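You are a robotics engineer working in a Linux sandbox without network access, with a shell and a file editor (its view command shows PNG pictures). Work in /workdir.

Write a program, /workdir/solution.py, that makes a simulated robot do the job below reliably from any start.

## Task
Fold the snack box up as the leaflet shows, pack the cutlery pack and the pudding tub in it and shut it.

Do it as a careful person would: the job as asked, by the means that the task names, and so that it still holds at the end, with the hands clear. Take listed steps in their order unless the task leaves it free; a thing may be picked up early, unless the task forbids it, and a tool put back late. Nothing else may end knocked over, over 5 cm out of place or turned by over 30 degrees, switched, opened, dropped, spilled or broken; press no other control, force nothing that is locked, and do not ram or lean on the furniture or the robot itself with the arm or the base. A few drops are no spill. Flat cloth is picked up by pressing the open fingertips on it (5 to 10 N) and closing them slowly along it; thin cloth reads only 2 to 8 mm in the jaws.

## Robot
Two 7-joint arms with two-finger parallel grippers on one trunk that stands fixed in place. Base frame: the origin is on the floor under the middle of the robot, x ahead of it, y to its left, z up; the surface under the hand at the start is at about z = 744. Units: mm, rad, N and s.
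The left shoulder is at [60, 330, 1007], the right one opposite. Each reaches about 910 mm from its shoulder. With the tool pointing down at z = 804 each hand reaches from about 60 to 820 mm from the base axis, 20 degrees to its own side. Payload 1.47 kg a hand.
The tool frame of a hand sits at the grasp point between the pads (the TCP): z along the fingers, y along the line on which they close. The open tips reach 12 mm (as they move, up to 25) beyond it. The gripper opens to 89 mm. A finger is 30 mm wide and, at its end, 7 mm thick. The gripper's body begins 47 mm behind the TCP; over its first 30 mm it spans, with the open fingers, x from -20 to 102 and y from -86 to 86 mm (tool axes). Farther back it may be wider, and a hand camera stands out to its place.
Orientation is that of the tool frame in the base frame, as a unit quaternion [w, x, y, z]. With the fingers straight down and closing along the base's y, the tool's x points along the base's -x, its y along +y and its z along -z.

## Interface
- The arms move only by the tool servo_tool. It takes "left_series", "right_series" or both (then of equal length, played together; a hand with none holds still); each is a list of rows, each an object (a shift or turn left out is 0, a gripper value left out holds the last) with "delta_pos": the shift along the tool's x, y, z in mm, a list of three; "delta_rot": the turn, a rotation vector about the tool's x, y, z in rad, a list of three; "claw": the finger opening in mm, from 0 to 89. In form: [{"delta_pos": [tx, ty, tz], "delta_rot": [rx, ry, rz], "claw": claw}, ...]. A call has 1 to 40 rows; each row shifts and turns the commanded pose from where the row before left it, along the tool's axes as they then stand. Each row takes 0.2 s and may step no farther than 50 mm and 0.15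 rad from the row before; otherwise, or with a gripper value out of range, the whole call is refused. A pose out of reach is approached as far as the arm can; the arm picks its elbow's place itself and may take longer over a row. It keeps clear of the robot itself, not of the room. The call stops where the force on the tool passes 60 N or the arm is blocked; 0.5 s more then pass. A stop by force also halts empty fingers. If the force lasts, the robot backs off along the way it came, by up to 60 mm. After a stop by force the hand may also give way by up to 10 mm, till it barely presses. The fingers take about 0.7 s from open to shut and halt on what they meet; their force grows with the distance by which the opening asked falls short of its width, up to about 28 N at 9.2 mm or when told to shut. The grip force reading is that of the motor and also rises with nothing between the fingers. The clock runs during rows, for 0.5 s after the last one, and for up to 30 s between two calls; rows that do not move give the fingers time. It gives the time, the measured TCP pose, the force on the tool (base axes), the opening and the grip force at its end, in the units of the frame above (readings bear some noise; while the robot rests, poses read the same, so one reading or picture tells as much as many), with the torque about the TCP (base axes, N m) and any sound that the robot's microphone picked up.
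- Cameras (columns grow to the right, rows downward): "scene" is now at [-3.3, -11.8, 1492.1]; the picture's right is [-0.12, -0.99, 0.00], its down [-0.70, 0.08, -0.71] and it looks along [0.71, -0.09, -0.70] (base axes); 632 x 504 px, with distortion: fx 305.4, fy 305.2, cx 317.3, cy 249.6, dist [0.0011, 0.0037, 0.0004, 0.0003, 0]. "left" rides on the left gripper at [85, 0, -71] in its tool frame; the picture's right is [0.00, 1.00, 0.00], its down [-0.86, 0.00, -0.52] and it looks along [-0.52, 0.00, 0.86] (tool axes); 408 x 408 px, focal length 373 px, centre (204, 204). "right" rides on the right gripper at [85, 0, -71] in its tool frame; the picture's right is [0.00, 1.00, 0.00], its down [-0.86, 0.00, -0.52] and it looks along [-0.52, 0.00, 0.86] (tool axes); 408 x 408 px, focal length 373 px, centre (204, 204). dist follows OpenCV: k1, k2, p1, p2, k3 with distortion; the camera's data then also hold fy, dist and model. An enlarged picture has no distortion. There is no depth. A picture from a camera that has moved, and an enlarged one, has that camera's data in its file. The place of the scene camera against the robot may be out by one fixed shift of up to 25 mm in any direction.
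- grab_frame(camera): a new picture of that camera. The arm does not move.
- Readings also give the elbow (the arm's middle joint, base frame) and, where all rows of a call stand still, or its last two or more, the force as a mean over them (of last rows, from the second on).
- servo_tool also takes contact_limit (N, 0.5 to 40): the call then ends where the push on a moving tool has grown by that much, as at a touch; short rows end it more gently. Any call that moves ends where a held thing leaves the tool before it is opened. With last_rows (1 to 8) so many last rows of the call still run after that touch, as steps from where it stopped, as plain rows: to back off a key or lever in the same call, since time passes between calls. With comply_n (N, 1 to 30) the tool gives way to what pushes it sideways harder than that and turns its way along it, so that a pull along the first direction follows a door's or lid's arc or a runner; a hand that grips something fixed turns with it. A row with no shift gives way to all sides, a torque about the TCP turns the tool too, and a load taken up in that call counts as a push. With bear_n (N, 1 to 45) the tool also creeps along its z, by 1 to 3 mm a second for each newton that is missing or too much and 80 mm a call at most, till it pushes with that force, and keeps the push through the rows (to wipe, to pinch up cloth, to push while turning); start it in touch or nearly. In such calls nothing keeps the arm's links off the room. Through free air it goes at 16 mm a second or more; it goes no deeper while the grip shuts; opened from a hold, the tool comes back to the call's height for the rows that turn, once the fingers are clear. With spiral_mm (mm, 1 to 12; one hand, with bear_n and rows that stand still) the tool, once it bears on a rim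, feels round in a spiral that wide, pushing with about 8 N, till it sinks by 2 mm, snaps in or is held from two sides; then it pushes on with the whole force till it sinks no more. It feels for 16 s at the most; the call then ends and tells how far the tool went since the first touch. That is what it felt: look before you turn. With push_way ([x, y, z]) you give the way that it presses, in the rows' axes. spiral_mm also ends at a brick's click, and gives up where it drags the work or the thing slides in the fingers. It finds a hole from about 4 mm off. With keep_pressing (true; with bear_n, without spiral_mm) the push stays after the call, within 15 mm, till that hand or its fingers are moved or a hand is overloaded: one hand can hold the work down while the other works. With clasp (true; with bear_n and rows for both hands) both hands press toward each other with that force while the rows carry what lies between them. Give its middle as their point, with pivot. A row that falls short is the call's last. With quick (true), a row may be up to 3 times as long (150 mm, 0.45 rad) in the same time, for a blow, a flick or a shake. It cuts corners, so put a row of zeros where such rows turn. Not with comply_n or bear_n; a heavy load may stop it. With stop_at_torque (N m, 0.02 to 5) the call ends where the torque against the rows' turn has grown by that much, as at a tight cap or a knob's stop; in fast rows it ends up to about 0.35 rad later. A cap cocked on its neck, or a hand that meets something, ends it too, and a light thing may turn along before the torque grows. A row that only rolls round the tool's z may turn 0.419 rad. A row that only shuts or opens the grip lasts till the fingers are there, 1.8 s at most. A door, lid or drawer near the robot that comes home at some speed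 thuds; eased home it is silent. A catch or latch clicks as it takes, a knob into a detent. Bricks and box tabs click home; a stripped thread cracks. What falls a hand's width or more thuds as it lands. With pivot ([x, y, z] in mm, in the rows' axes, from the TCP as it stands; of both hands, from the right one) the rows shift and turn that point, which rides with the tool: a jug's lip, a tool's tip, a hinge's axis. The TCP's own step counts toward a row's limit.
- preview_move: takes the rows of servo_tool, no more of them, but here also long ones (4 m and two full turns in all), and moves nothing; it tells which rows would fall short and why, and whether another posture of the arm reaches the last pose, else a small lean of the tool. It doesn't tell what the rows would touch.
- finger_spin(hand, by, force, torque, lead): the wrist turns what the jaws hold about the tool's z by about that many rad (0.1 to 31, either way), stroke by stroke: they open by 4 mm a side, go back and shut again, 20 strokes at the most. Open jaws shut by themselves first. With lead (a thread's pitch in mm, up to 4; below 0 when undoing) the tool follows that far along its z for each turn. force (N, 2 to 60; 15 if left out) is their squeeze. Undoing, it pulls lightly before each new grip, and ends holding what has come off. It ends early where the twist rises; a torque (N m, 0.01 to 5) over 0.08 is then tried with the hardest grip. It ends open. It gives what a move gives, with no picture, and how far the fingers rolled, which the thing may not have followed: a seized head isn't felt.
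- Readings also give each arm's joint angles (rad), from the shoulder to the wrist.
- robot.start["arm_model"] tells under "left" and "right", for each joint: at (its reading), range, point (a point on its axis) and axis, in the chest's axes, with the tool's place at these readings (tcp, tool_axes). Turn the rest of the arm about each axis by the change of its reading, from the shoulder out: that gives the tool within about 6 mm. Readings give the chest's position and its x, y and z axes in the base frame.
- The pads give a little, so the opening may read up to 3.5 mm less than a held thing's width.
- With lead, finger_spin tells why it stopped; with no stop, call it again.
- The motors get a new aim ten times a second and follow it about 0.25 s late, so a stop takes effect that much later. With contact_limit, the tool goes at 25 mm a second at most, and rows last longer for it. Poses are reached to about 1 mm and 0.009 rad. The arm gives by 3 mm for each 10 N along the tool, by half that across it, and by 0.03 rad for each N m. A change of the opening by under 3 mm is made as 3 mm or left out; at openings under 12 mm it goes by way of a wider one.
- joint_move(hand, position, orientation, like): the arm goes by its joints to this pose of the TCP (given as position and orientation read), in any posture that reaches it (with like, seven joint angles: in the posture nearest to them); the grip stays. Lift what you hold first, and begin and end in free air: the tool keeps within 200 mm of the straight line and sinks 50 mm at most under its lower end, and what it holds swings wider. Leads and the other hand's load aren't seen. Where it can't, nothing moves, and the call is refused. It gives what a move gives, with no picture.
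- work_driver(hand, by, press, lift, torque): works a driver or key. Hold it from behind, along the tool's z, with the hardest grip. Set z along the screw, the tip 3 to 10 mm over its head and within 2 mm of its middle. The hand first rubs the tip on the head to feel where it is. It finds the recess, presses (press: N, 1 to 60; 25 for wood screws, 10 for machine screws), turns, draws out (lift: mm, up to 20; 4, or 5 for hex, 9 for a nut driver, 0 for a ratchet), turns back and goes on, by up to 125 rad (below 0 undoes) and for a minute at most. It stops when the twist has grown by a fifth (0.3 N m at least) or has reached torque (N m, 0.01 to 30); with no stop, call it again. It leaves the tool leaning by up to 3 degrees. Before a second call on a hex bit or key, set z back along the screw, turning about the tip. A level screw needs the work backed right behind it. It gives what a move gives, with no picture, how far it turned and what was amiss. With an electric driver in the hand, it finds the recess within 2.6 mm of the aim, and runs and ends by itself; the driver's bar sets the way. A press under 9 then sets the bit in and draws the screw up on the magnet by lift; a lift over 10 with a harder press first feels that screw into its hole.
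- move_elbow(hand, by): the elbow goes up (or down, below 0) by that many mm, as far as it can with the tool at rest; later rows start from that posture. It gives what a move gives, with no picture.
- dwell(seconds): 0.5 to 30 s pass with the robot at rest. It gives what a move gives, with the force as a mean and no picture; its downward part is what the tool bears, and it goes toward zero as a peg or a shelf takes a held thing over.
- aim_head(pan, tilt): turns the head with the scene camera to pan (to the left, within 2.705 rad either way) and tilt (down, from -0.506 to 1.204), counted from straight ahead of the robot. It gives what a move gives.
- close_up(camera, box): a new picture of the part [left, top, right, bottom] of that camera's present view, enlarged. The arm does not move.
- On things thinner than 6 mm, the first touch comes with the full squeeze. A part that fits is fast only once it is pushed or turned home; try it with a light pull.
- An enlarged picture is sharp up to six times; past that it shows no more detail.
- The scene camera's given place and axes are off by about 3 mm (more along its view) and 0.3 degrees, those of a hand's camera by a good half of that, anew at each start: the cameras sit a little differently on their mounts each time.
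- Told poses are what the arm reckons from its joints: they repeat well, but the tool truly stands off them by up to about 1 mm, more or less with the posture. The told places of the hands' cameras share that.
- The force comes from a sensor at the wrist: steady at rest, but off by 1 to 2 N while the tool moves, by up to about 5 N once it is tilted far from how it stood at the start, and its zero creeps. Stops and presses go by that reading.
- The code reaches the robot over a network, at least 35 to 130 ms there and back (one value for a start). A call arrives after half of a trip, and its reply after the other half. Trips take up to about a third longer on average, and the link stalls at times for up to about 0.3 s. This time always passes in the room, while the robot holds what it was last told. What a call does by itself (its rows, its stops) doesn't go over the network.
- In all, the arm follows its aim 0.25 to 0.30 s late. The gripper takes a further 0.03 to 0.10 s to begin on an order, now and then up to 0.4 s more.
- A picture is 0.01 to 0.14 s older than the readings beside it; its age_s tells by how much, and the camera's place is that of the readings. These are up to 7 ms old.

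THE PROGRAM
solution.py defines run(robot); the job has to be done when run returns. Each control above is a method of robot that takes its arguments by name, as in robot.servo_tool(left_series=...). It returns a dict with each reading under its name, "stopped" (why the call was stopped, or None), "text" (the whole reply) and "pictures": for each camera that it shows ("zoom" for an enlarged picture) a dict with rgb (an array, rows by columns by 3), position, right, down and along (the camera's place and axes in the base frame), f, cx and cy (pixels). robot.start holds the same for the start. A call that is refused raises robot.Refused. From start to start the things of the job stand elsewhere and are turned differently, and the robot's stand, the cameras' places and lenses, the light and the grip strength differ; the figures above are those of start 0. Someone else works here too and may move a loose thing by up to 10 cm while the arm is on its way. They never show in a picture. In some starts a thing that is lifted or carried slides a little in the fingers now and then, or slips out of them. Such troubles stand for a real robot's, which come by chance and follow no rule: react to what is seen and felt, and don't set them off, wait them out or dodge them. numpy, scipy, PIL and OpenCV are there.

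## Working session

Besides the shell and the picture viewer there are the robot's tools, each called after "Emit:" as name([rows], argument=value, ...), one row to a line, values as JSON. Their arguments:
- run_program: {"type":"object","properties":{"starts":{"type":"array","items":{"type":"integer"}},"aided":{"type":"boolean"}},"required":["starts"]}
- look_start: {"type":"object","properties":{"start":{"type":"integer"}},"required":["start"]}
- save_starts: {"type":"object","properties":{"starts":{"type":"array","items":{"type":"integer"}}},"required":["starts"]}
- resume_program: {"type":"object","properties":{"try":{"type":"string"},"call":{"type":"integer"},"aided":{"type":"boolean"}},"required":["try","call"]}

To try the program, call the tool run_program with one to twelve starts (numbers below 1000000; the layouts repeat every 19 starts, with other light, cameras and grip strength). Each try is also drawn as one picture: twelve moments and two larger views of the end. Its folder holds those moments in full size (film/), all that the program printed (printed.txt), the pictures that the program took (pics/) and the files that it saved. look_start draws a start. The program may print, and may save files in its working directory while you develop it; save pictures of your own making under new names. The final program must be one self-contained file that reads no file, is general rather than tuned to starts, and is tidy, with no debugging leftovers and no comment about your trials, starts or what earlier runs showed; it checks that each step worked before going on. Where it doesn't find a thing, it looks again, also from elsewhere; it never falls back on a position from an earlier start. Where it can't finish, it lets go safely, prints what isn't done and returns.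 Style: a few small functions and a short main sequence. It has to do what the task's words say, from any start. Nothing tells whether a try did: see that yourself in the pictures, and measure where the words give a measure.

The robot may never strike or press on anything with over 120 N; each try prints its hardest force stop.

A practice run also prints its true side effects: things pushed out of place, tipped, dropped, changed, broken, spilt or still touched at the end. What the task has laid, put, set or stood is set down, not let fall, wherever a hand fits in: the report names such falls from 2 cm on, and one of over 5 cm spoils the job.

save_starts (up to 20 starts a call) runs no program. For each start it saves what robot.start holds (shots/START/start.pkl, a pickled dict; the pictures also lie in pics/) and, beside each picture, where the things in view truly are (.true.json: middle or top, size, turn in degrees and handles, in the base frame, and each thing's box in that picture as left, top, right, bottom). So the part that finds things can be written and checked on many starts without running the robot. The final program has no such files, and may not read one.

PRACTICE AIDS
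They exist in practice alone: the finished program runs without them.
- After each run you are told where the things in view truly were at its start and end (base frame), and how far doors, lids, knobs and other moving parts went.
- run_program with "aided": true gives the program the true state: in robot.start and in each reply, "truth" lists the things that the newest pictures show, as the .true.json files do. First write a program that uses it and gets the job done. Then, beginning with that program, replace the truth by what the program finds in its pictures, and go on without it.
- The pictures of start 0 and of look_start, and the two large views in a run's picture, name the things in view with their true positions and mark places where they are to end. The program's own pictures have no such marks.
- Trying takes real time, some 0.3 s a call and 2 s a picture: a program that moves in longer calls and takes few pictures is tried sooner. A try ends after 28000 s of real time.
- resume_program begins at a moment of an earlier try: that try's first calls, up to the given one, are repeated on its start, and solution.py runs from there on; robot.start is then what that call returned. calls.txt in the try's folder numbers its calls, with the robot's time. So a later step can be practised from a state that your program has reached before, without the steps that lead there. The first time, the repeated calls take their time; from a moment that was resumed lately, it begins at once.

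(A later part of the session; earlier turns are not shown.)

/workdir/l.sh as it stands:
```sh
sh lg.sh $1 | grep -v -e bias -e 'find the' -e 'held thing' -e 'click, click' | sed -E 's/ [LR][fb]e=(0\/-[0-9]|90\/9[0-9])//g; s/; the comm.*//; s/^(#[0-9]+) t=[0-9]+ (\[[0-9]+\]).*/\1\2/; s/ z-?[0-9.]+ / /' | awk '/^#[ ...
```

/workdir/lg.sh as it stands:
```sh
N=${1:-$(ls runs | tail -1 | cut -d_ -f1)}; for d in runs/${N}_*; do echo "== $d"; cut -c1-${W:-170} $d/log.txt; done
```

Emit:
run_program(starts=[6,7,9,11,1,2], aided=true)

```text
start 6: the program ran to its end; ended at 747 s after 406 calls; force stops 0; side effects: none; picture: runs/076_start6/film.png
truly, at the start (base frame, mm): snack box middle [428.0, -80.0, 743.0], turned -77.0 degrees; cutlery pack middle [473.0, 196.0, 760.0], turned 89.0 degrees; snack box inside top [432.0, -79.0, 744.0], turned -77.0 degrees; pudding tub middle [396.0, 310.0, 768.0], turned 1.0 degrees; snack box right outer wall middle [457.0, -209.0, 743.0], turned to 0.0 degrees (shut 90.0, open 0.0); snack box back wall middle [516.0, -61.0, 743.0], turned to 0.0 degrees (shut 90.0, open 0.0); snack box front wall middle [341.0, -100.0, 743.0], turned to -0.0 degrees (shut 90.0, open 0.0); snack box right back ear middle [541.0, -182.0, 743.0], turned to 0.0 degrees (shut 90.0, open 0.0); snack box right wall top middle [465.0, -242.0, 743.0], turned to -0.0 degrees (shut 90.0, open 0.0); snack box right front ear middle [370.0, -221.0, 743.0], turned to -0.0 degrees (shut 90.0, open 0.0); white kitchen board middle [432.0, 230.0, 747.0], turned 1.0 degrees; snack box right inner wall middle [472.0, -274.0, 743.0], turned to -0.0 degrees (shut 90.0, open 0.0); snack box left inner wall middle [385.0, 113.0, 743.0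], turned to -0.0 degrees (shut 90.0, open 0.0); snack box lid middle [602.0, -41.0, 743.0], turned to -0.0 degrees (shut 90.0, open 0.0); snack box left outer wall middle [399.0, 48.0, 743.0], turned to 0.0 degrees (shut 90.0, open 0.0); snack box left wall top middle [392.0, 81.0, 743.0], turned to -0.0 degrees (shut 90.0, open 0.0)
truly, at the end (base frame, mm): snack box middle [430.0, -184.0, 743.0], turned -105.0 degrees; cutlery pack middle [466.0, -193.0, 752.0], turned 75.0 degrees; snack box inside top [434.0, -185.0, 744.0], turned -105.0 degrees; pudding tub middle [367.0, 298.0, 768.0], turned 15.0 degrees; snack box right lid wing middle [459.0, -311.0, 864.0], turned to -1.4 degrees (shut 90.0, open 0.0); snack box left lid wing middle [518.0, -87.0, 864.0], turned to 0.8 degrees (shut 90.0, open 0.0); snack box right wall top middle [405.0, -279.0, 805.0], turned to 88.8 degrees (shut 90.0, open 0.0); white kitchen board middle [422.0, 230.0, 746.0], turned 15.0 degrees; snack box left wall top middle [456.0, -88.0, 805.0], turned to 88.6 degrees (shut 90.0, open 0.0); snack box right outer wall middle [405.0, -281.0, 774.0], turned to 89.6 degrees (shut 90.0, open 0.0); snack box right inner wall middle [406.0, -276.0, 774.0], turned to 90.5 degrees (shut 90.0, open 0.0); snack box tuck flap middle [489.0, -199.0, 947.0], turned to -0.1 degrees (shut 90.0, open 0.0); snack box left outer wall middle [456.0, -86.0, 774.0], turned to 89.6 degrees (shut 90.0, open 0.0); snack box left inner wall middle [455.0, -91.0, 774.0], turned to 90.8 degrees (shut 90.0, open 0.0); snack box lid middle [488.0, -199.0, 862.0], turned to 0.4 degrees (shut 90.0, open 0.0); snack box back wall middle [487.0, -199.0, 774.0], turned to 89.2 degrees (shut 90.0, open 0.0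)
truly, parts that move: snack box right outer wall turns from 90 (shut) to 0 (open) degrees: 0 at the start, 0 to 90.5 on the way, 89.6 at the end; snack box back wall turns from 90 (shut) to 0 (open) degrees: 0 at the start, 0 to 93.8 on the way, 89.2 at the end; snack box front wall turns from 90 (shut) to 0 (open) degrees: -0 at the start, -0 to 145.8 on the way, 89.1 at the end; snack box right back ear turns from 90 (shut) to 0 (open) degrees: 0 at the start, -18.2 to 154.2 on the way, 89.5 at the end; snack box right wall top turns from 90 (shut) to 0 (open) degrees: -0 at the start, -0 to 103.6 on the way, 88.8 at the end; snack box right front ear turns from 90 (shut) to 0 (open) degrees: -0 at the start, -18 to 157.9 on the way, 89.5 at the end; snack box right inner wall turns from 90 (shut) to 0 (open) degrees: -0 at the start, -0 to 106.6 on the way, 90.5 at the end; snack box left inner wall turns from 90 (shut) to 0 (open) degrees: -0 at the start, -0.9 to 107.6 on the way, 90.8 at the end
Trying to pack the pudding tub: stopped in row 7 (left hand): the arm was blocked; the commanded pose is now the measured one.
Trying to pack the pudding tub: stopped in row 7 (left hand): the arm was blocked (forearm on something outside); the commanded pose is now the measured one.
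Trying to pack the pudding tub: stopped in row 7 (left hand): the arm was blocked; the commanded pose is now the measured one.

start 7: the program ran to its end; ended at 667 s after 359 calls; force stops 0; side effects: none; picture: runs/076_start7/film.png
truly, at the start (base frame, mm): snack box middle [558.0, -281.0, 737.0], turned -85.0 degrees; cutlery pack middle [785.0, -23.0, 753.0], turned 151.0 degrees; snack box inside top [562.0, -280.0, 738.0], turned -85.0 degrees; pudding tub middle [649.0, -35.0, 763.0], turned 62.0 degrees; snack box left inner wall middle [540.0, -83.0, 737.0], turned to 0.0 degrees (shut 90.0, open 0.0); snack box left wall top middle [543.0, -116.0, 737.0], turned to 0.0 degrees (shut 90.0, open 0.0); snack box left front ear middle [459.0, -165.0, 737.0], turned to -0.0 degrees (shut 90.0, open 0.0); snack box left outer wall middle [546.0, -149.0, 737.0], turned to -0.1 degrees (shut 90.0, open 0.0); snack box front wall middle [469.0, -289.0, 737.0], turned to -0.0 degrees (shut 90.0, open 0.0); snack box right front ear middle [481.0, -413.0, 737.0], turned to 0.0 degrees (shut 90.0, open 0.0); snack box left back ear middle [634.0, -149.0, 737.0], turned to -0.0 degrees (shut 90.0, open 0.0); snack box right outer wall middle [570.0, -412.0, 737.0], turned to 0.0 degrees (shut 90.0, open 0.0); snack box right wall top middle [573.0, -445.0, 737.0], turned to -0.0 degrees (shut 90.0, open 0.0); white kitchen board middle [735.0, -42.0, 741.0], turned 62.0 degrees; snack box right inner wall middle [576.0, -478.0, 737.0], turned to -0.0 degrees (shut 90.0, open 0.0); snack box right back ear middle [657.0, -397.0, 737.0], turned to -0.0 degrees (shut 90.0, open 0.0)
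truly, at the end (base frame, mm): snack box middle [467.0, -337.0, 737.0], turned -95.0 degrees; cutlery pack middle [455.0, -336.0, 746.0], turned 85.0 degrees; snack box inside top [471.0, -338.0, 738.0], turned -95.0 degrees; pudding tub middle [623.0, -23.0, 762.0], turned 51.0 degrees; snack box right lid wing middle [516.0, -458.0, 858.0], turned to -0.2 degrees (shut 90.0, open 0.0); snack box left lid wing middle [538.0, -228.0, 858.0], turned to 0.3 degrees (shut 90.0, open 0.0); snack box right wall top middle [458.0, -436.0, 799.0], turned to 88.2 degrees (shut 90.0, open 0.0); snack box left wall top middle [476.0, -239.0, 799.0], turned to 88.2 degrees (shut 90.0, open 0.0); snack box right outer wall middle [457.0, -438.0, 768.0], turned to 89.6 degrees (shut 90.0, open 0.0); snack box left outer wall middle [477.0, -237.0, 768.0], turned to 89.6 degrees (shut 90.0, open 0.0); snack box right inner wall middle [458.0, -433.0, 769.0], turned to 91.1 degrees (shut 90.0, open 0.0); snack box tuck flap middle [528.0, -343.0, 942.0], turned to 0.3 degrees (shut 90.0, open 0.0); snack box lid middle [527.0, -343.0, 856.0], turned to 0.5 degrees (shut 90.0, open 0.0); white kitchen board middle [708.0, -45.0, 740.0], turned 52.0 degrees; snack box front wall middle [408.0, -332.0, 768.0], turned to 88.9 degrees (shut 90.0, open 0.0); snack box back wall middle [526.0, -343.0, 768.0], turned to 88.8 degrees (shut 90.0, open 0.0)
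truly, parts that move: snack box left inner wall turns from 90 (shut) to 0 (open) degrees: 0 at the start, -0.3 to 107.8 on the way, 91.1 at the end; snack box left wall top turns from 90 (shut) to 0 (open) degrees: 0 at the start, -0.4 to 103.2 on the way, 88.2 at the end; snack box left front ear turns from 90 (shut) to 0 (open) degrees: -0 at the start, -22.7 to 159.2 on the way, 89.5 at the end; snack box left outer wall turns from 90 (shut) to 0 (open) degrees: -0.1 at the start, -2.2 to 90.6 on the way, 89.6 at the end; snack box front wall turns from 90 (shut) to 0 (open) degrees: -0 at the start, -0 to 147.4 on the way, 88.9 at the end; snack box right front ear turns from 90 (shut) to 0 (open) degrees: 0 at the start, -22.7 to 156.7 on the way, 89.5 at the end; snack box left back ear turns from 90 (shut) to 0 (open) degrees: -0 at the start, -27.1 to 161.4 on the way, 89.5 at the end; snack box right outer wall turns from 90 (shut) to 0 (open) degrees: 0 at the start, 0 to 90.4 on the way, 89.6 at the end
Trying to pack the cutlery pack: the cutlery pack is not seen in the box.
Trying to pack the cutlery pack: the cutlery pack is not in view.
Trying to pack the cutlery pack: the cutlery pack is not in view.

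start 9: the program ran to its end; ended at 965 s after 459 calls; force stops 0; side effects: none; picture: runs/076_start9/film.png
truly, at the start (base frame, mm): snack box middle [439.0, -170.0, 742.0], turned -31.0 degrees; cutlery pack middle [537.0, 278.0, 758.0], turned 154.0 degrees; snack box inside top [441.0, -166.0, 743.0], turned -31.0 degrees; pudding tub middle [401.0, 256.0, 767.0], turned 66.0 degrees; snack box right outer wall middle [553.0, -237.0, 742.0], turned to -0.0 degrees (shut 90.0, open 0.0); snack box right wall top middle [581.0, -254.0, 742.0], turned to -0.0 degrees (shut 90.0, open 0.0); snack box right front ear middle [501.0, -309.0, 742.0], turned to -0.0 degrees (shut 90.0, open 0.0); snack box right back ear middle [591.0, -158.0, 742.0], turned to 0.0 degrees (shut 90.0, open 0.0); snack box right inner wall middle [609.0, -271.0, 742.0], turned to 0.0 degrees (shut 90.0, open 0.0); snack box front wall middle [393.0, -247.0, 742.0], turned to 0.0 degrees (shut 90.0, open 0.0); white kitchen board middle [489.0, 255.0, 745.0], turned 66.0 degrees; snack box back wall middle [485.0, -93.0, 742.0], turned to -0.0 degrees (shut 90.0, open 0.0); snack box right lid wing middle [630.0, -75.0, 742.0], turned to 0.0 degrees (shut 90.0, open 0.0); snack box lid middle [530.0, -17.0, 742.0], turned to 0.0 degrees (shut 90.0, open 0.0); snack box left outer wall middle [326.0, -102.0, 742.0], turned to -0.0 degrees (shut 90.0, open 0.0); snack box left front ear middle [287.0, -182.0, 742.0], turned to -0.0 degrees (shut 90.0, open 0.0)
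truly, at the end (base frame, mm): snack box middle [378.0, -150.0, 742.0], turned -95.0 degrees; cutlery pack middle [415.0, -156.0, 752.0], turned 86.0 degrees; pudding tub middle [372.0, -152.0, 761.0], turned 68.0 degrees; snack box right wall top middle [370.0, -248.0, 804.0], turned to 88.4 degrees (shut 90.0, open 0.0); white kitchen board middle [489.0, 255.0, 745.0], turned 66.0 degrees; snack box left wall top middle [386.0, -51.0, 804.0], turned to 88.9 degrees (shut 90.0, open 0.0); snack box right outer wall middle [370.0, -250.0, 773.0], turned to 89.6 degrees (shut 90.0, open 0.0); snack box left outer wall middle [386.0, -49.0, 773.0], turned to 89.6 degrees (shut 90.0, open 0.0); snack box right inner wall middle [370.0, -245.0, 774.0], turned to 91.0 degrees (shut 90.0, open 0.0); snack box right lid wing middle [370.0, -240.0, 779.0], turned to 95.0 degrees (shut 90.0, open 0.0); snack box left inner wall middle [386.0, -54.0, 774.0], turned to 90.5 degrees (shut 90.0, open 0.0); snack box left lid wing middle [385.0, -59.0, 779.0], turned to 95.2 degrees (shut 90.0, open 0.0); snack box lid middle [378.0, -150.0, 802.0], turned to 90.9 degrees (shut 90.0, open 0.0); snack box back wall middle [436.0, -154.0, 773.0], turned to 91.1 degrees (shut 90.0, open 0.0); snack box front wall middle [319.0, -145.0, 773.0], turned to 89.3 degrees (shut 90.0, open 0.0); snack box tuck flap middle [321.0, -145.0, 772.0], turned to 88.7 degrees (shut 90.0, open 0.0)
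truly, parts that move: snack box right outer wall turns from 90 (shut) to 0 (open) degrees: -0 at the start, -0 to 90.5 on the way, 89.6 at the end; snack box right wall top turns from 90 (shut) to 0 (open) degrees: -0 at the start, -0 to 103.1 on the way, 88.4 at the end; snack box right front ear turns from 90 (shut) to 0 (open) degrees: -0 at the start, -3.7 to 156.8 on the way, 89.5 at the end; snack box right back ear turns from 90 (shut) to 0 (open) degrees: 0 at the start, -17.3 to 153.3 on the way, 89.5 at the end; snack box right inner wall turns from 90 (shut) to 0 (open) degrees: 0 at the start, 0 to 106.3 on the way, 91 at the end; snack box front wall turns from 90 (shut) to 0 (open) degrees: 0 at the start, 0 to 139.4 on the way, 89.3 at the end; snack box back wall turns from 90 (shut) to 0 (open) degrees: -0 at the start, -0 to 94.1 on the way, 91.1 at the end; snack box right lid wing turns from 90 (shut) to 0 (open) degrees: 0 at the start, -3.7 to 159.4 on the way, 95 at the end
Trying to lock the left wall: the left hand fell short.
Trying to pack the pudding tub: stopped in row 10 (right hand): the arm was blocked (arm near the robot's body); the commanded pose is now the measured one.
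Trying to pack the pudding tub: the pudding tub is caught on the way in.

start 11: the program ran to its end; ended at 750 s after 374 calls; force stops 0; side effects: snack cutlery was dropped, not set down; cutlery pack was let fall 5 cm into its place; picture: runs/076_start11/film.png
truly, at the start (base frame, mm): snack box middle [315.0, -558.0, 750.0], turned -83.0 degrees; cutlery pack middle [599.0, -169.0, 765.0], turned 78.0 degrees; pudding tub middle [544.0, -43.0, 775.0], turned -10.0 degrees; white kitchen board middle [565.0, -128.0, 753.0], turned -10.0 degrees; snack box right front ear middle [243.0, -692.0, 750.0], turned to -0.0 degrees (shut 90.0, open 0.0); snack box front wall middle [226.0, -569.0, 750.0], turned to 0.0 degrees (shut 90.0, open 0.0); snack box right outer wall middle [332.0, -689.0, 750.0], turned to -0.0 degrees (shut 90.0, open 0.0); snack box right wall top middle [336.0, -722.0, 750.0], turned to -0.0 degrees (shut 90.0, open 0.0); snack box right inner wall middle [340.0, -754.0, 750.0], turned to 0.0 degrees (shut 90.0, open 0.0); snack box left inner wall middle [290.0, -361.0, 750.0], turned to 0.0 degrees (shut 90.0, open 0.0); snack box left lid wing middle [478.0, -420.0, 750.0], turned to 0.0 degrees (shut 90.0, open 0.0); snack box right back ear middle [418.0, -670.0, 750.0], turned to 0.0 degrees (shut 90.0, open 0.0); snack box left back ear middle [386.0, -423.0, 750.0], turned to 0.0 degrees (shut 90.0, open 0.0); snack box left wall top middle [294.0, -394.0, 750.0], turned to 0.0 degrees (shut 90.0, open 0.0)
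truly, at the end (base frame, mm): snack box middle [325.0, -427.0, 750.0], turned -109.0 degrees; cutlery pack middle [308.0, -383.0, 793.0], turned 71.0 degrees; snack box inside top [329.0, -428.0, 751.0], turned -109.0 degrees; pudding tub middle [545.0, -42.0, 775.0], turned -10.0 degrees; snack box right lid wing middle [338.0, -554.0, 871.0], turned to 13.1 degrees (shut 90.0, open 0.0); snack box left lid wing middle [419.0, -337.0, 870.0], turned to 0.4 degrees (shut 90.0, open 0.0); snack box tuck flap middle [382.0, -447.0, 954.0], turned to 0.1 degrees (shut 90.0, open 0.0); snack box right wall top middle [292.0, -520.0, 812.0], turned to 88.5 degrees (shut 90.0, open 0.0); snack box left wall top middle [358.0, -334.0, 812.0], turned to 88.3 degrees (shut 90.0, open 0.0); snack box lid middle [381.0, -446.0, 869.0], turned to 0.3 degrees (shut 90.0, open 0.0); white kitchen board middle [566.0, -127.0, 753.0], turned -10.0 degrees; snack box right outer wall middle [292.0, -522.0, 781.0], turned to 89.6 degrees (shut 90.0, open 0.0); snack box left outer wall middle [358.0, -331.0, 781.0], turned to 89.6 degrees (shut 90.0, open 0.0); snack box right inner wall middle [293.0, -517.0, 781.0], turned to 90.9 degrees (shut 90.0, open 0.0); snack box back wall middle [381.0, -446.0, 781.0], turned to 89.4 degrees (shut 90.0, open 0.0); leaflet middle [707.0, -647.0, 881.0], turned -104.0 degrees
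truly, parts that move: snack box right front ear turns from 90 (shut) to 0 (open) degrees: -0 at the start, -9.4 to 161 on the way, 89.5 at the end; snack box front wall turns from 90 (shut) to 0 (open) degrees: 0 at the start, 0 to 142.6 on the way, 89.3 at the end; snack box right outer wall turns from 90 (shut) to 0 (open) degrees: -0 at the start, -0 to 90.8 on the way, 89.6 at the end; snack box right wall top turns from 90 (shut) to 0 (open) degrees: -0 at the start, -0 to 102.8 on the way, 88.5 at the end; snack box right inner wall turns from 90 (shut) to 0 (open) degrees: 0 at the start, 0 to 107.3 on the way, 90.9 at the end; snack box left inner wall turns from 90 (shut) to 0 (open) degrees: 0 at the start, -0.4 to 107.1 on the way, 91.1 at the end; snack box left lid wing turns from 90 (shut) to 0 (open) degrees: 0 at the start, 0 to 0.4 on the way, 0.4 at the end; snack box right back ear turns from 90 (shut) to 0 (open) degrees: 0 at the start, -15.6 to 155 on the way, 89.5 at the end
Trying to raise the front wall: the left hand fell short.
Trying to lock the right wall: the right hand fell short.
Trying to pack the cutlery pack: the left hand fell short.
Trying to pack the cutlery pack: the cutlery pack is not in view.
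Trying to pack the cutlery pack: the cutlery pack is not in view.

start 1: the program ran to its end; ended at 831 s after 352 calls; force stops 0; side effects: none; picture: runs/076_start1/film.png
truly, at the start (base frame, mm): snack box middle [440.0, -171.0, 742.0], turned -68.0 degrees; cutlery pack middle [669.0, 250.0, 757.0], turned -121.0 degrees; snack box inside top [443.0, -169.0, 743.0], turned -68.0 degrees; pudding tub middle [679.0, 113.0, 767.0], turned 151.0 degrees; snack box front wall middle [357.0, -204.0, 742.0], turned to 0.0 degrees (shut 90.0, open 0.0); snack box back wall middle [523.0, -138.0, 742.0], turned to -0.0 degrees (shut 90.0, open 0.0); snack box left outer wall middle [391.0, -48.0, 742.0], turned to -0.0 degrees (shut 90.0, open 0.0); snack box right outer wall middle [488.0, -294.0, 742.0], turned to -0.0 degrees (shut 90.0, open 0.0); snack box left front ear middle [312.0, -88.0, 742.0], turned to -0.0 degrees (shut 90.0, open 0.0); snack box right front ear middle [404.0, -319.0, 742.0], turned to -0.0 degrees (shut 90.0, open 0.0); snack box left back ear middle [475.0, -23.0, 742.0], turned to 0.0 degrees (shut 90.0, open 0.0); snack box right back ear middle [567.0, -254.0, 742.0], turned to 0.0 degrees (shut 90.0, open 0.0); snack box left wall top middle [379.0, -17.0, 742.0], turned to -0.0 degrees (shut 90.0, open 0.0); snack box left inner wall middle [366.0, 13.0, 742.0], turned to -0.0 degrees (shut 90.0, open 0.0); snack box right wall top middle [501.0, -324.0, 742.0], turned to -0.0 degrees (shut 90.0, open 0.0); snack box lid middle [605.0, -105.0, 742.0], turned to -0.0 degrees (shut 90.0, open 0.0)
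truly, at the end (base frame, mm): snack box middle [447.0, -155.0, 742.0], turned -104.0 degrees; cutlery pack middle [483.0, -159.0, 751.0], turned 78.0 degrees; snack box inside top [451.0, -156.0, 743.0], turned -104.0 degrees; pudding tub middle [438.0, -151.0, 761.0], turned 157.0 degrees; snack box right wall top middle [423.0, -251.0, 804.0], turned to 87.4 degrees (shut 90.0, open 0.0); snack box left wall top middle [471.0, -59.0, 804.0], turned to 88.7 degrees (shut 90.0, open 0.0); snack box right outer wall middle [423.0, -253.0, 773.0], turned to 89.6 degrees (shut 90.0, open 0.0); snack box right inner wall middle [424.0, -248.0, 774.0], turned to 91.9 degrees (shut 90.0, open 0.0); snack box right lid wing middle [425.0, -242.0, 779.0], turned to 95.5 degrees (shut 90.0, open 0.0); snack box left outer wall middle [471.0, -57.0, 773.0], turned to 89.6 degrees (shut 90.0, open 0.0); snack box left inner wall middle [470.0, -62.0, 774.0], turned to 90.7 degrees (shut 90.0, open 0.0); snack box left lid wing middle [468.0, -67.0, 779.0], turned to 95.9 degrees (shut 90.0, open 0.0); white kitchen board middle [687.0, 200.0, 745.0], turned 151.0 degrees; snack box lid middle [447.0, -155.0, 802.0], turned to 91.0 degrees (shut 90.0, open 0.0); snack box back wall middle [503.0, -169.0, 773.0], turned to 91.0 degrees (shut 90.0, open 0.0); snack box tuck flap middle [392.0, -141.0, 772.0], turned to 88.6 degrees (shut 90.0, open 0.0)
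truly, parts that move: snack box front wall turns from 90 (shut) to 0 (open) degrees: 0 at the start, 0 to 145.4 on the way, 89.3 at the end; snack box back wall turns from 90 (shut) to 0 (open) degrees: -0 at the start, -0 to 94.5 on the way, 91 at the end; snack box left outer wall turns from 90 (shut) to 0 (open) degrees: -0 at the start, -0.1 to 90.5 on the way, 89.6 at the end; snack box right outer wall turns from 90 (shut) to 0 (open) degrees: -0 at the start, -0 to 90.8 on the way, 89.6 at the end; snack box left front ear turns from 90 (shut) to 0 (open) degrees: -0 at the start, -17 to 160.7 on the way, 89.7 at the end; snack box right front ear turns from 90 (shut) to 0 (open) degrees: -0 at the start, -17 to 162.7 on the way, 89.5 at the end; snack box left back ear turns from 90 (shut) to 0 (open) degrees: 0 at the start, -20.6 to 158.9 on the way, 89.9 at the end; snack box right back ear turns from 90 (shut) to 0 (open) degrees: 0 at the start, -20.6 to 158.9 on the way, 89.5 at the end

start 2: the program ran to its end; ended at 681 s after 316 calls; force stops 0; side effects: none; picture: runs/076_start2/film.png
truly, at the start (base frame, mm): snack box middle [510.0, -139.0, 749.0], turned -66.0 degrees; cutlery pack middle [619.0, 188.0, 764.0], turned -29.0 degrees; snack box inside top [513.0, -138.0, 750.0], turned -66.0 degrees; pudding tub middle [755.0, 202.0, 774.0], turned -117.0 degrees; snack box left inner wall middle [429.0, 42.0, 749.0], turned to 0.0 degrees (shut 90.0, open 0.0); snack box left front ear middle [379.0, -61.0, 749.0], turned to -0.0 degrees (shut 90.0, open 0.0); snack box front wall middle [428.0, -175.0, 749.0], turned to 0.0 degrees (shut 90.0, open 0.0); snack box left wall top middle [442.0, 12.0, 749.0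], turned to 0.0 degrees (shut 90.0, open 0.0); snack box left outer wall middle [456.0, -19.0, 749.0], turned to -0.0 degrees (shut 90.0, open 0.0); snack box left back ear middle [539.0, 10.0, 749.0], turned to 0.0 degrees (shut 90.0, open 0.0); snack box left lid wing middle [626.0, 40.0, 749.0], turned to 0.0 degrees (shut 90.0, open 0.0); snack box right front ear middle [480.0, -289.0, 749.0], turned to -0.0 degrees (shut 90.0, open 0.0); white kitchen board middle [668.0, 207.0, 752.0], turned -117.0 degrees; snack box back wall middle [591.0, -103.0, 749.0], turned to -0.0 degrees (shut 90.0, open 0.0); snack box right outer wall middle [563.0, -260.0, 749.0], turned to -0.0 degrees (shut 90.0, open 0.0); snack box right wall top middle [577.0, -290.0, 749.0], turned to 0.0 degrees (shut 90.0, open 0.0)
truly, at the end (base frame, mm): snack box middle [490.0, -168.0, 749.0], turned -106.0 degrees; cutlery pack middle [521.0, -178.0, 758.0], turned -106.0 degrees; snack box inside top [494.0, -169.0, 750.0], turned -106.0 degrees; pudding tub middle [755.0, 202.0, 774.0], turned -117.0 degrees; snack box right lid wing middle [517.0, -296.0, 870.0], turned to -1.4 degrees (shut 90.0, open 0.0); snack box left lid wing middle [579.0, -73.0, 870.0], turned to 0.8 degrees (shut 90.0, open 0.0); snack box right wall top middle [463.0, -263.0, 811.0], turned to 88.7 degrees (shut 90.0, open 0.0); snack box left wall top middle [517.0, -73.0, 811.0], turned to 88.2 degrees (shut 90.0, open 0.0); snack box right outer wall middle [463.0, -265.0, 780.0], turned to 89.6 degrees (shut 90.0, open 0.0); snack box right inner wall middle [464.0, -260.0, 780.0], turned to 90.7 degrees (shut 90.0, open 0.0); white kitchen board middle [668.0, 207.0, 752.0], turned -117.0 degrees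; snack box left outer wall middle [518.0, -71.0, 780.0], turned to 89.6 degrees (shut 90.0, open 0.0); snack box left inner wall middle [516.0, -76.0, 780.0], turned to 91.1 degrees (shut 90.0, open 0.0); snack box tuck flap middle [548.0, -185.0, 953.0], turned to -0.0 degrees (shut 90.0, open 0.0); snack box lid middle [548.0, -184.0, 868.0], turned to 0.3 degrees (shut 90.0, open 0.0); snack box front wall middle [433.0, -152.0, 779.0], turned to 89.1 degrees (shut 90.0, open 0.0)
truly, parts that move: snack box left inner wall turns from 90 (shut) to 0 (open) degrees: 0 at the start, -0.5 to 103.8 on the way, 91.1 at the end; snack box left front ear turns from 90 (shut) to 0 (open) degrees: -0 at the start, -8.3 to 157.4 on the way, 89.5 at the end; snack box front wall turns from 90 (shut) to 0 (open) degrees: 0 at the start, 0 to 141.9 on the way, 89.1 at the end; snack box left wall top turns from 90 (shut) to 0 (open) degrees: 0 at the start, -0.7 to 103.3 on the way, 88.2 at the end; snack box left outer wall turns from 90 (shut) to 0 (open) degrees: -0 at the start, -0.1 to 90.5 on the way, 89.6 at the end; snack box left back ear turns from 90 (shut) to 0 (open) degrees: 0 at the start, -16.6 to 158.9 on the way, 89.5 at the end; snack box left lid wing turns from 90 (shut) to 0 (open) degrees: 0 at the start, 0 to 0.9 on the way, 0.8 at the end; snack box right front ear turns from 90 (shut) to 0 (open) degrees: -0 at the start, -8.3 to 159.4 on the way, 89.5 at the end
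Trying to pack the pudding tub: the pudding tub is not under the hand.
Trying to pack the pudding tub: the pudding tub is not under the hand.
Trying to pack the pudding tub: the pudding tub is not under the hand.
```

```bash
cd /workdir; sh l.sh
```

```text
== runs/076_start1
#17[2]  box 439 -170 -68.2 err -1.0 0.5 -0.1 z0.0
  route to [ 400. -175.  -95.] 24 [70. 70.] 0
  box 399 -172 -93.4 err -0.6 0.2 0.3 z0.0
#45[3]  box 401 -170 -94.4 err -1.4 0.8 0.1 front=70
#59[4]  box 401 -171 -94.4 err -1.2 0.7 0.1 z0.0
  route to [ 466. -160. -100.] 19 [70. 70.] 0
  box 465 -159 -99.8 err -0.8 0.9 0.1 z0.0
  box 465 -160 -99.8 err -1.0 0.2 -0.1 z0.0
#83[5]  box 466 -160 -100.1 err -10.1 1.7 0.2 front=84/72
#102[6]  box 451 -156 -104.4 err -0.2 -0.4 -0.1 back=90
#121[7]  box 450 -157 -104.3 err -0.6 -0.7 0.3 back=71 Lo=44/44 Lbe=92/94
#144[8]  box 449 -157 -104.3 err -0.8 -0.1 -0.0 back=67 Ro=44/43 Rbe=93/93 Lo=44/43
#167[9]  heard#194 lock_tabs+11 CC [4, 0]
  box 448 -157 -103.9 err -1.1 -0.5 0.2 back=86 Lo=44/43
#201[10]  heard#225 lock_tabs+11 CC [-1, 4]
  box 447 -156 -103.9 err -1.1 0.4 0.1 back=88
#232[11]  in box None [-447.  118.   16.] -17
  box 448 -156 -104.1 err -0.9 0.0 -0.0 back=88
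  in box [ -2. -11.] [ -2. -10.  10.] 0
#254[12]  box 448 -156 -104.0 err -1.2 0.0 0.1 back=89
  in box [-2. 35.] [-3. 37. 10.] 0
#261[13]  in box None [-317.  159.   26.] 75
  in box [  0. -12.] [-0. -9. 20.] 80
#283[14]  box 447 -156 -103.9 err 0.6 -0.6 0.1 flap=47/60
#299[15]  box 448 -155 -103.9 err 0.8 -0.4 -0.2 flap=55/60 Rw=96/96
#312[16]  box 446 -155 -103.8 err -0.8 -0.2 -0.0 flap=41/60 Rw=96/96 Lw=97/96
#325[17]  box 446 -155 -103.9 err -0.5 -0.2 -0.1 lid=0 flap=41/60 Rw=96/96 Lw=96/96
  lid seen 90.0 91.0
END #352 t=831
== runs/076_start11
#17[2]  box 315 -559 -82.8 err 0.2 0.2 -0.0 z-0.3
  route to [ 322. -370. -115.] 55 [70. 70.] 0
  box 302 -368 -107.7 err 1.4 1.0 -0.1 z-0.3
#50[3]!! the left hand fell short.
  box 312 -375 -113.3 err -2.7 -1.9 0.9 front=0/78
  box 314 -372 -115.3 err -1.5 1.1 0.0 front=70
#81[4]  route to [ 334. -430. -105.] 19 [70. 70.] 0
  box 334 -430 -104.8 err -1.3 0.5 0.2 z-0.3
  box 334 -431 -104.8 err -0.5 0.1 0.2 z-0.3
#105[5]  box 336 -431 -104.8 err -8.0 2.1 0.2 z-29.3
#126[6]  box 328 -428 -108.5 err 0.4 -0.2 0.5 back=87
#146[7]  box 328 -426 -108.4 err -0.7 0.9 0.2 back=66 Lo=44/43 Lbe=76
#169[8]  box 328 -426 -108.2 err -0.4 0.9 -0.1 back=68 Ro=122/44 Rbe=89/92 Lo=44/43
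#192[9]!! the right hand fell short.
  box 326 -424 -109.3 err -3.0 2.6 -1.4 back=82 Ro=122/50 Rt=0/42 Rw=0/10 Lo=44/43
  heard#244 lock_tabs+11 CC [4, 1]
  box 326 -426 -109.5 err -0.8 1.1 -0.1 back=88 Rw=0/13 Lo=44/42
#251[10]  heard#271 lock_tabs+11 CC [0, 2]
  box 323 -425 -110.1 err -2.0 1.6 -1.0 back=89 Rw=0/13
#278[11]  in box None [-337.  171.   16.] 8
!! the left hand fell short.
  box 324 -425 -110.1 err -1.4 1.4 -0.7 back=89/89 Rw=0/13
  in box None [-34. -29.  44.] 1
!! the cutlery pack is not in view.
  box 323 -425 -110.1 err -2.0 1.6 -1.0 back=89 Rw=0/13
  in box None [-35. -29.  44.] 1
!! the cutlery pack is not in view.
GAVE UP
== runs/076_start2
#17[2]  box 509 -138 -66.2 err -0.5 0.7 -0.1 z-0.0
  route to [ 448. -160.  -95.] 28 [70. 70.] 0
  box 452 -160 -95.8 err -0.3 0.6 -0.3 z-0.0
#48[3]  box 454 -159 -98.0 err -1.9 0.6 -0.3 front=66
#62[4]  route to [ 508. -175. -100.] 16 [ 70. -70.] 0
  box 507 -175 -100.0 err -1.5 0.2 0.1 z-0.0
  box 508 -175 -100.0 err -0.8 0.0 0.0 z-0.0
#86[5]  box 508 -176 -100.0 err -0.8 -0.2 0.0 z-0.0
  box 509 -175 -100.6 err -10.0 2.4 -0.3 front=84/72
#106[6]  box 494 -170 -106.2 err -0.4 -0.1 -0.1 back=88
#125[7]  box 492 -170 -106.0 err -1.1 -0.3 0.2 back=66 Lo=45/44 Lbe=93
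#148[8]  box 491 -168 -106.0 err -1.2 -0.5 -0.2 back=66 Ro=44/43 Rbe=91/92 Lo=44/44
#171[9]  heard#198 lock_tabs+11 CC [5, 0]
  box 490 -169 -105.8 err -1.0 -1.0 0.0 back=88 Lo=44/43
#205[10]  heard#225 lock_tabs+11 CC [1, 3]
  box 488 -168 -105.8 err -0.8 0.0 0.0 back=90
#233[11]  in box None [-378.   29.   16.] 77
  in box [  1. -14.] [  0. -12.  10.] 0
#256[12]  box 490 -169 -106.0 err -0.5 -0.8 -0.2 back=90
  in box [ 1. 31.] [ 0. 32. 10.] 0
#264[13]  in box None [-429.  153.   26.] -11
!! the pudding tub is not under the hand.
  in box None [-429.  153.   26.] -11
!! the pudding tub is not under the hand.
  in box None [-429.  153.   26.] -11
!! the pudding tub is not under the hand.
GAVE UP
== runs/076_start6
#17[2]  box 428 -80 -77.2 err 0.2 -0.3 0.1 z-0.2
  route to [346. -85. -90.] 25 [ 70. -70.] 15
  box 352 -81 -91.9 err -0.4 -0.8 0.1 z-0.2
#46[3]  box 354 -80 -92.6 err -1.9 -0.7 0.3 front=67
#60[4]  route to [ 442. -190. -100.] 39 [ 70. -70.] 9
  box 442 -190 -99.9 err -0.9 -0.7 0.3 z-0.2
  box 442 -190 -100.1 err -1.1 -0.3 0.2 z-0.2
#126[5]#145[6]  box 430 -184 -105.9 err -0.4 -0.4 0.2 back=88
#164[7]  box 429 -185 -105.8 err -1.6 -0.1 0.3 back=70 Lo=44/43 Lbe=93
#187[8]  box 429 -185 -105.4 err -1.2 -0.6 0.4 back=68 Ro=44/43 Lo=44/43
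#210[9]  heard#237 lock_tabs+11 CC [4, 0]
  box 430 -184 -104.8 err -0.5 -0.4 0.5 back=88 Lo=43/43
#244[10]  heard#264 lock_tabs+11 CC [0, 3]
  box 429 -184 -104.4 err 0.0 -0.5 0.3 back=90
#271[11]  in box None [-388.  -59.   16.] 27
  box 431 -184 -104.5 err 0.9 -0.5 0.4 back=90
  in box [  0. -15.] [ -1. -13.  10.] 0
#307[12]  in box [ 1. 34.] [-0. 36. 10.] 0
#314[13]  in box None [-450. -183.   26.] -60
  stop#336 pick_up+6 stopped in row 7 (left hand): the arm was blocked
!! stopped in row 7 (left hand): the arm was blocked;
  stop#340 attempt+10 stopped in row 4 (left hand): the arm was blocked (forearm on something outside)
  in box None [-450. -183.   26.] -60
  stop#367 pick_up+6 stopped in row 7 (left hand): the arm was blocked (forearm on something outside)
!! stopped in row 7 (left hand): the arm was blocked 
  stop#371 attempt+10 stopped in row 6 (left hand): the arm was blocked (forearm on something outside)
  in box None [-450. -183.   26.] -60
  stop#398 pick_up+6 stopped in row 7 (left hand): the arm was blocked
!! stopped in row 7 (left hand): the arm was blocked;
  stop#402 attempt+10 stopped in row 4 (left hand): the arm was blocked (forearm on something outside)
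GAVE UP
== runs/076_start7
#17[2]  box 556 -280 -84.7 err -1.8 0.9 0.3 z-0.3
  route to [ 478. -235.  -95.] 26 [70. 70.] 22
  box 480 -245 -95.8 err -1.5 1.0 -0.0 z-0.3
#48[3]  box 481 -245 -96.0 err -2.4 1.3 0.2 front=60/8800
#63[4]  route to [ 484. -340.  -95.] 25 [-70. -70.] 19
  box 482 -341 -95.2 err -2.7 0.9 0.1 z-0.30
  box 483 -341 -95.1 err -1.8 0.9 0.0 z-0.300
#103[5]  box 484 -340 -95.0 err -11.3 1.7 0.1 front=84/7100
#123[6]  box 474 -340 -97.3 err -1.5 0.6 0.1 back=94033
#142[7]  box 473 -341 -96.7 err -1.7 1.1 0.4 back=740 Lo=45/43 Lbe=82/96
#165[8]  box 471 -340 -96.4 err -2.0 1.4 -0.1 back=69 Ro=44/43 Rbe=89/90 Lo=44/43
#188[9]  heard#215 lock_tabs+11 CC [2, 0]
  box 469 -340 -95.8 err -1.7 0.4 0.8 back=90 Lo=44/43
#222[10]  heard#242 lock_tabs+11 CC [0, 2]
  box 468 -338 -95.3 err -1.5 0.5 0.4 back=91
#250[11]  in box None [-326.  260.   16.] 54
  box 466 -337 -95.0 err -0.7 0.7 0.4 back=90
  in box None [  0. -11.  10.] 0
!! the cutlery pack is not seen in the box.
  in box None [  0. -11.  10.] 0
!! the cutlery pack is not in view.
  in box None [  0. -11.  10.] 0
!! the cutlery pack is not in view.
GAVE UP
== runs/076_start9
#17[2]  box 439 -170 -30.4 err 0.1 -0.1 0.4 z0.1
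  route to [ 352. -190.  -85.] 48 [70. 70.] 0
  box 352 -191 -83.5 err -0.3 0.1 0.2 z0.1
#47[3]  box 354 -188 -88.0 err -1.5 -0.2 0.3 front=82
#61[4]  box 355 -188 -87.9 err -1.4 -0.4 0.4 z0.1
  route to [ 418. -175. -100.] 20 [ 70. -70.] 0
  box 417 -175 -99.8 err -1.4 -0.7 0.2 z0.1
  box 418 -175 -99.8 err -0.8 -0.5 0.2 z0.1
#85[5]#105[6]  box 406 -171 -104.0 err -0.8 -0.7 0.4 back=88
#123[7]  box 406 -172 -103.5 err -1.3 -0.9 0.6 back=68 Lo=45/44 Lbe=92
#146[8]  box 405 -170 -103.1 err -1.0 0.1 0.1 back=67 Ro=44/43 Rbe=89/91 Lo=45/44
#169[9]  heard#196 lock_tabs+11 CC [5, -1]
  box 404 -170 -102.5 err -0.5 -0.9 0.7 back=88 Lo=44/43
#203[10]!! the left hand fell short.
  box 392 -157 -102.0 err -0.8 0.5 0.3 back=88 Lo=104/90 Lt=0/73 Li=0/105
  heard#275 lock_tabs+11 CC [0, 3]
  box 390 -157 -101.6 err -1.0 -0.7 0.4 back=90
#282[11]  in box None [-456.   57.   17.] 76
  in box [  3. -13.] [  2. -11.  11.] 1
#318[12]  in box [ 2. 34.] [ 0. 36. 11.] 0
#325[13]  in box None [-407.  -73.   26.] -12
  stop#339 pick_up+6 stopped in row 10 (right hand): the arm was blocked (arm near the robot's body)
!! stopped in row 10 (right hand): the arm was blocke
  in box None [-407.  -73.   26.] -12
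!! the pudding tub is caught on the way in.
  box 380 -151 -95.4 err -0.5 -0.4 0.3 back=90
  in box [ 2. -8.] [ 2. -4. 20.] -18
#387[14]  box 379 -150 -94.9 err 0.0 -0.4 0.2 flap=38
#404[15]  box 379 -150 -94.9 err -0.3 -0.3 -0.1 flap=37 Rw=97/95
#418[16]  box 378 -150 -94.7 err -0.8 -0.3 0.2 flap=37 Rw=97/95 Lw=90/96
#432[17]  lid seen 90 90.9
END #459 t=965
```

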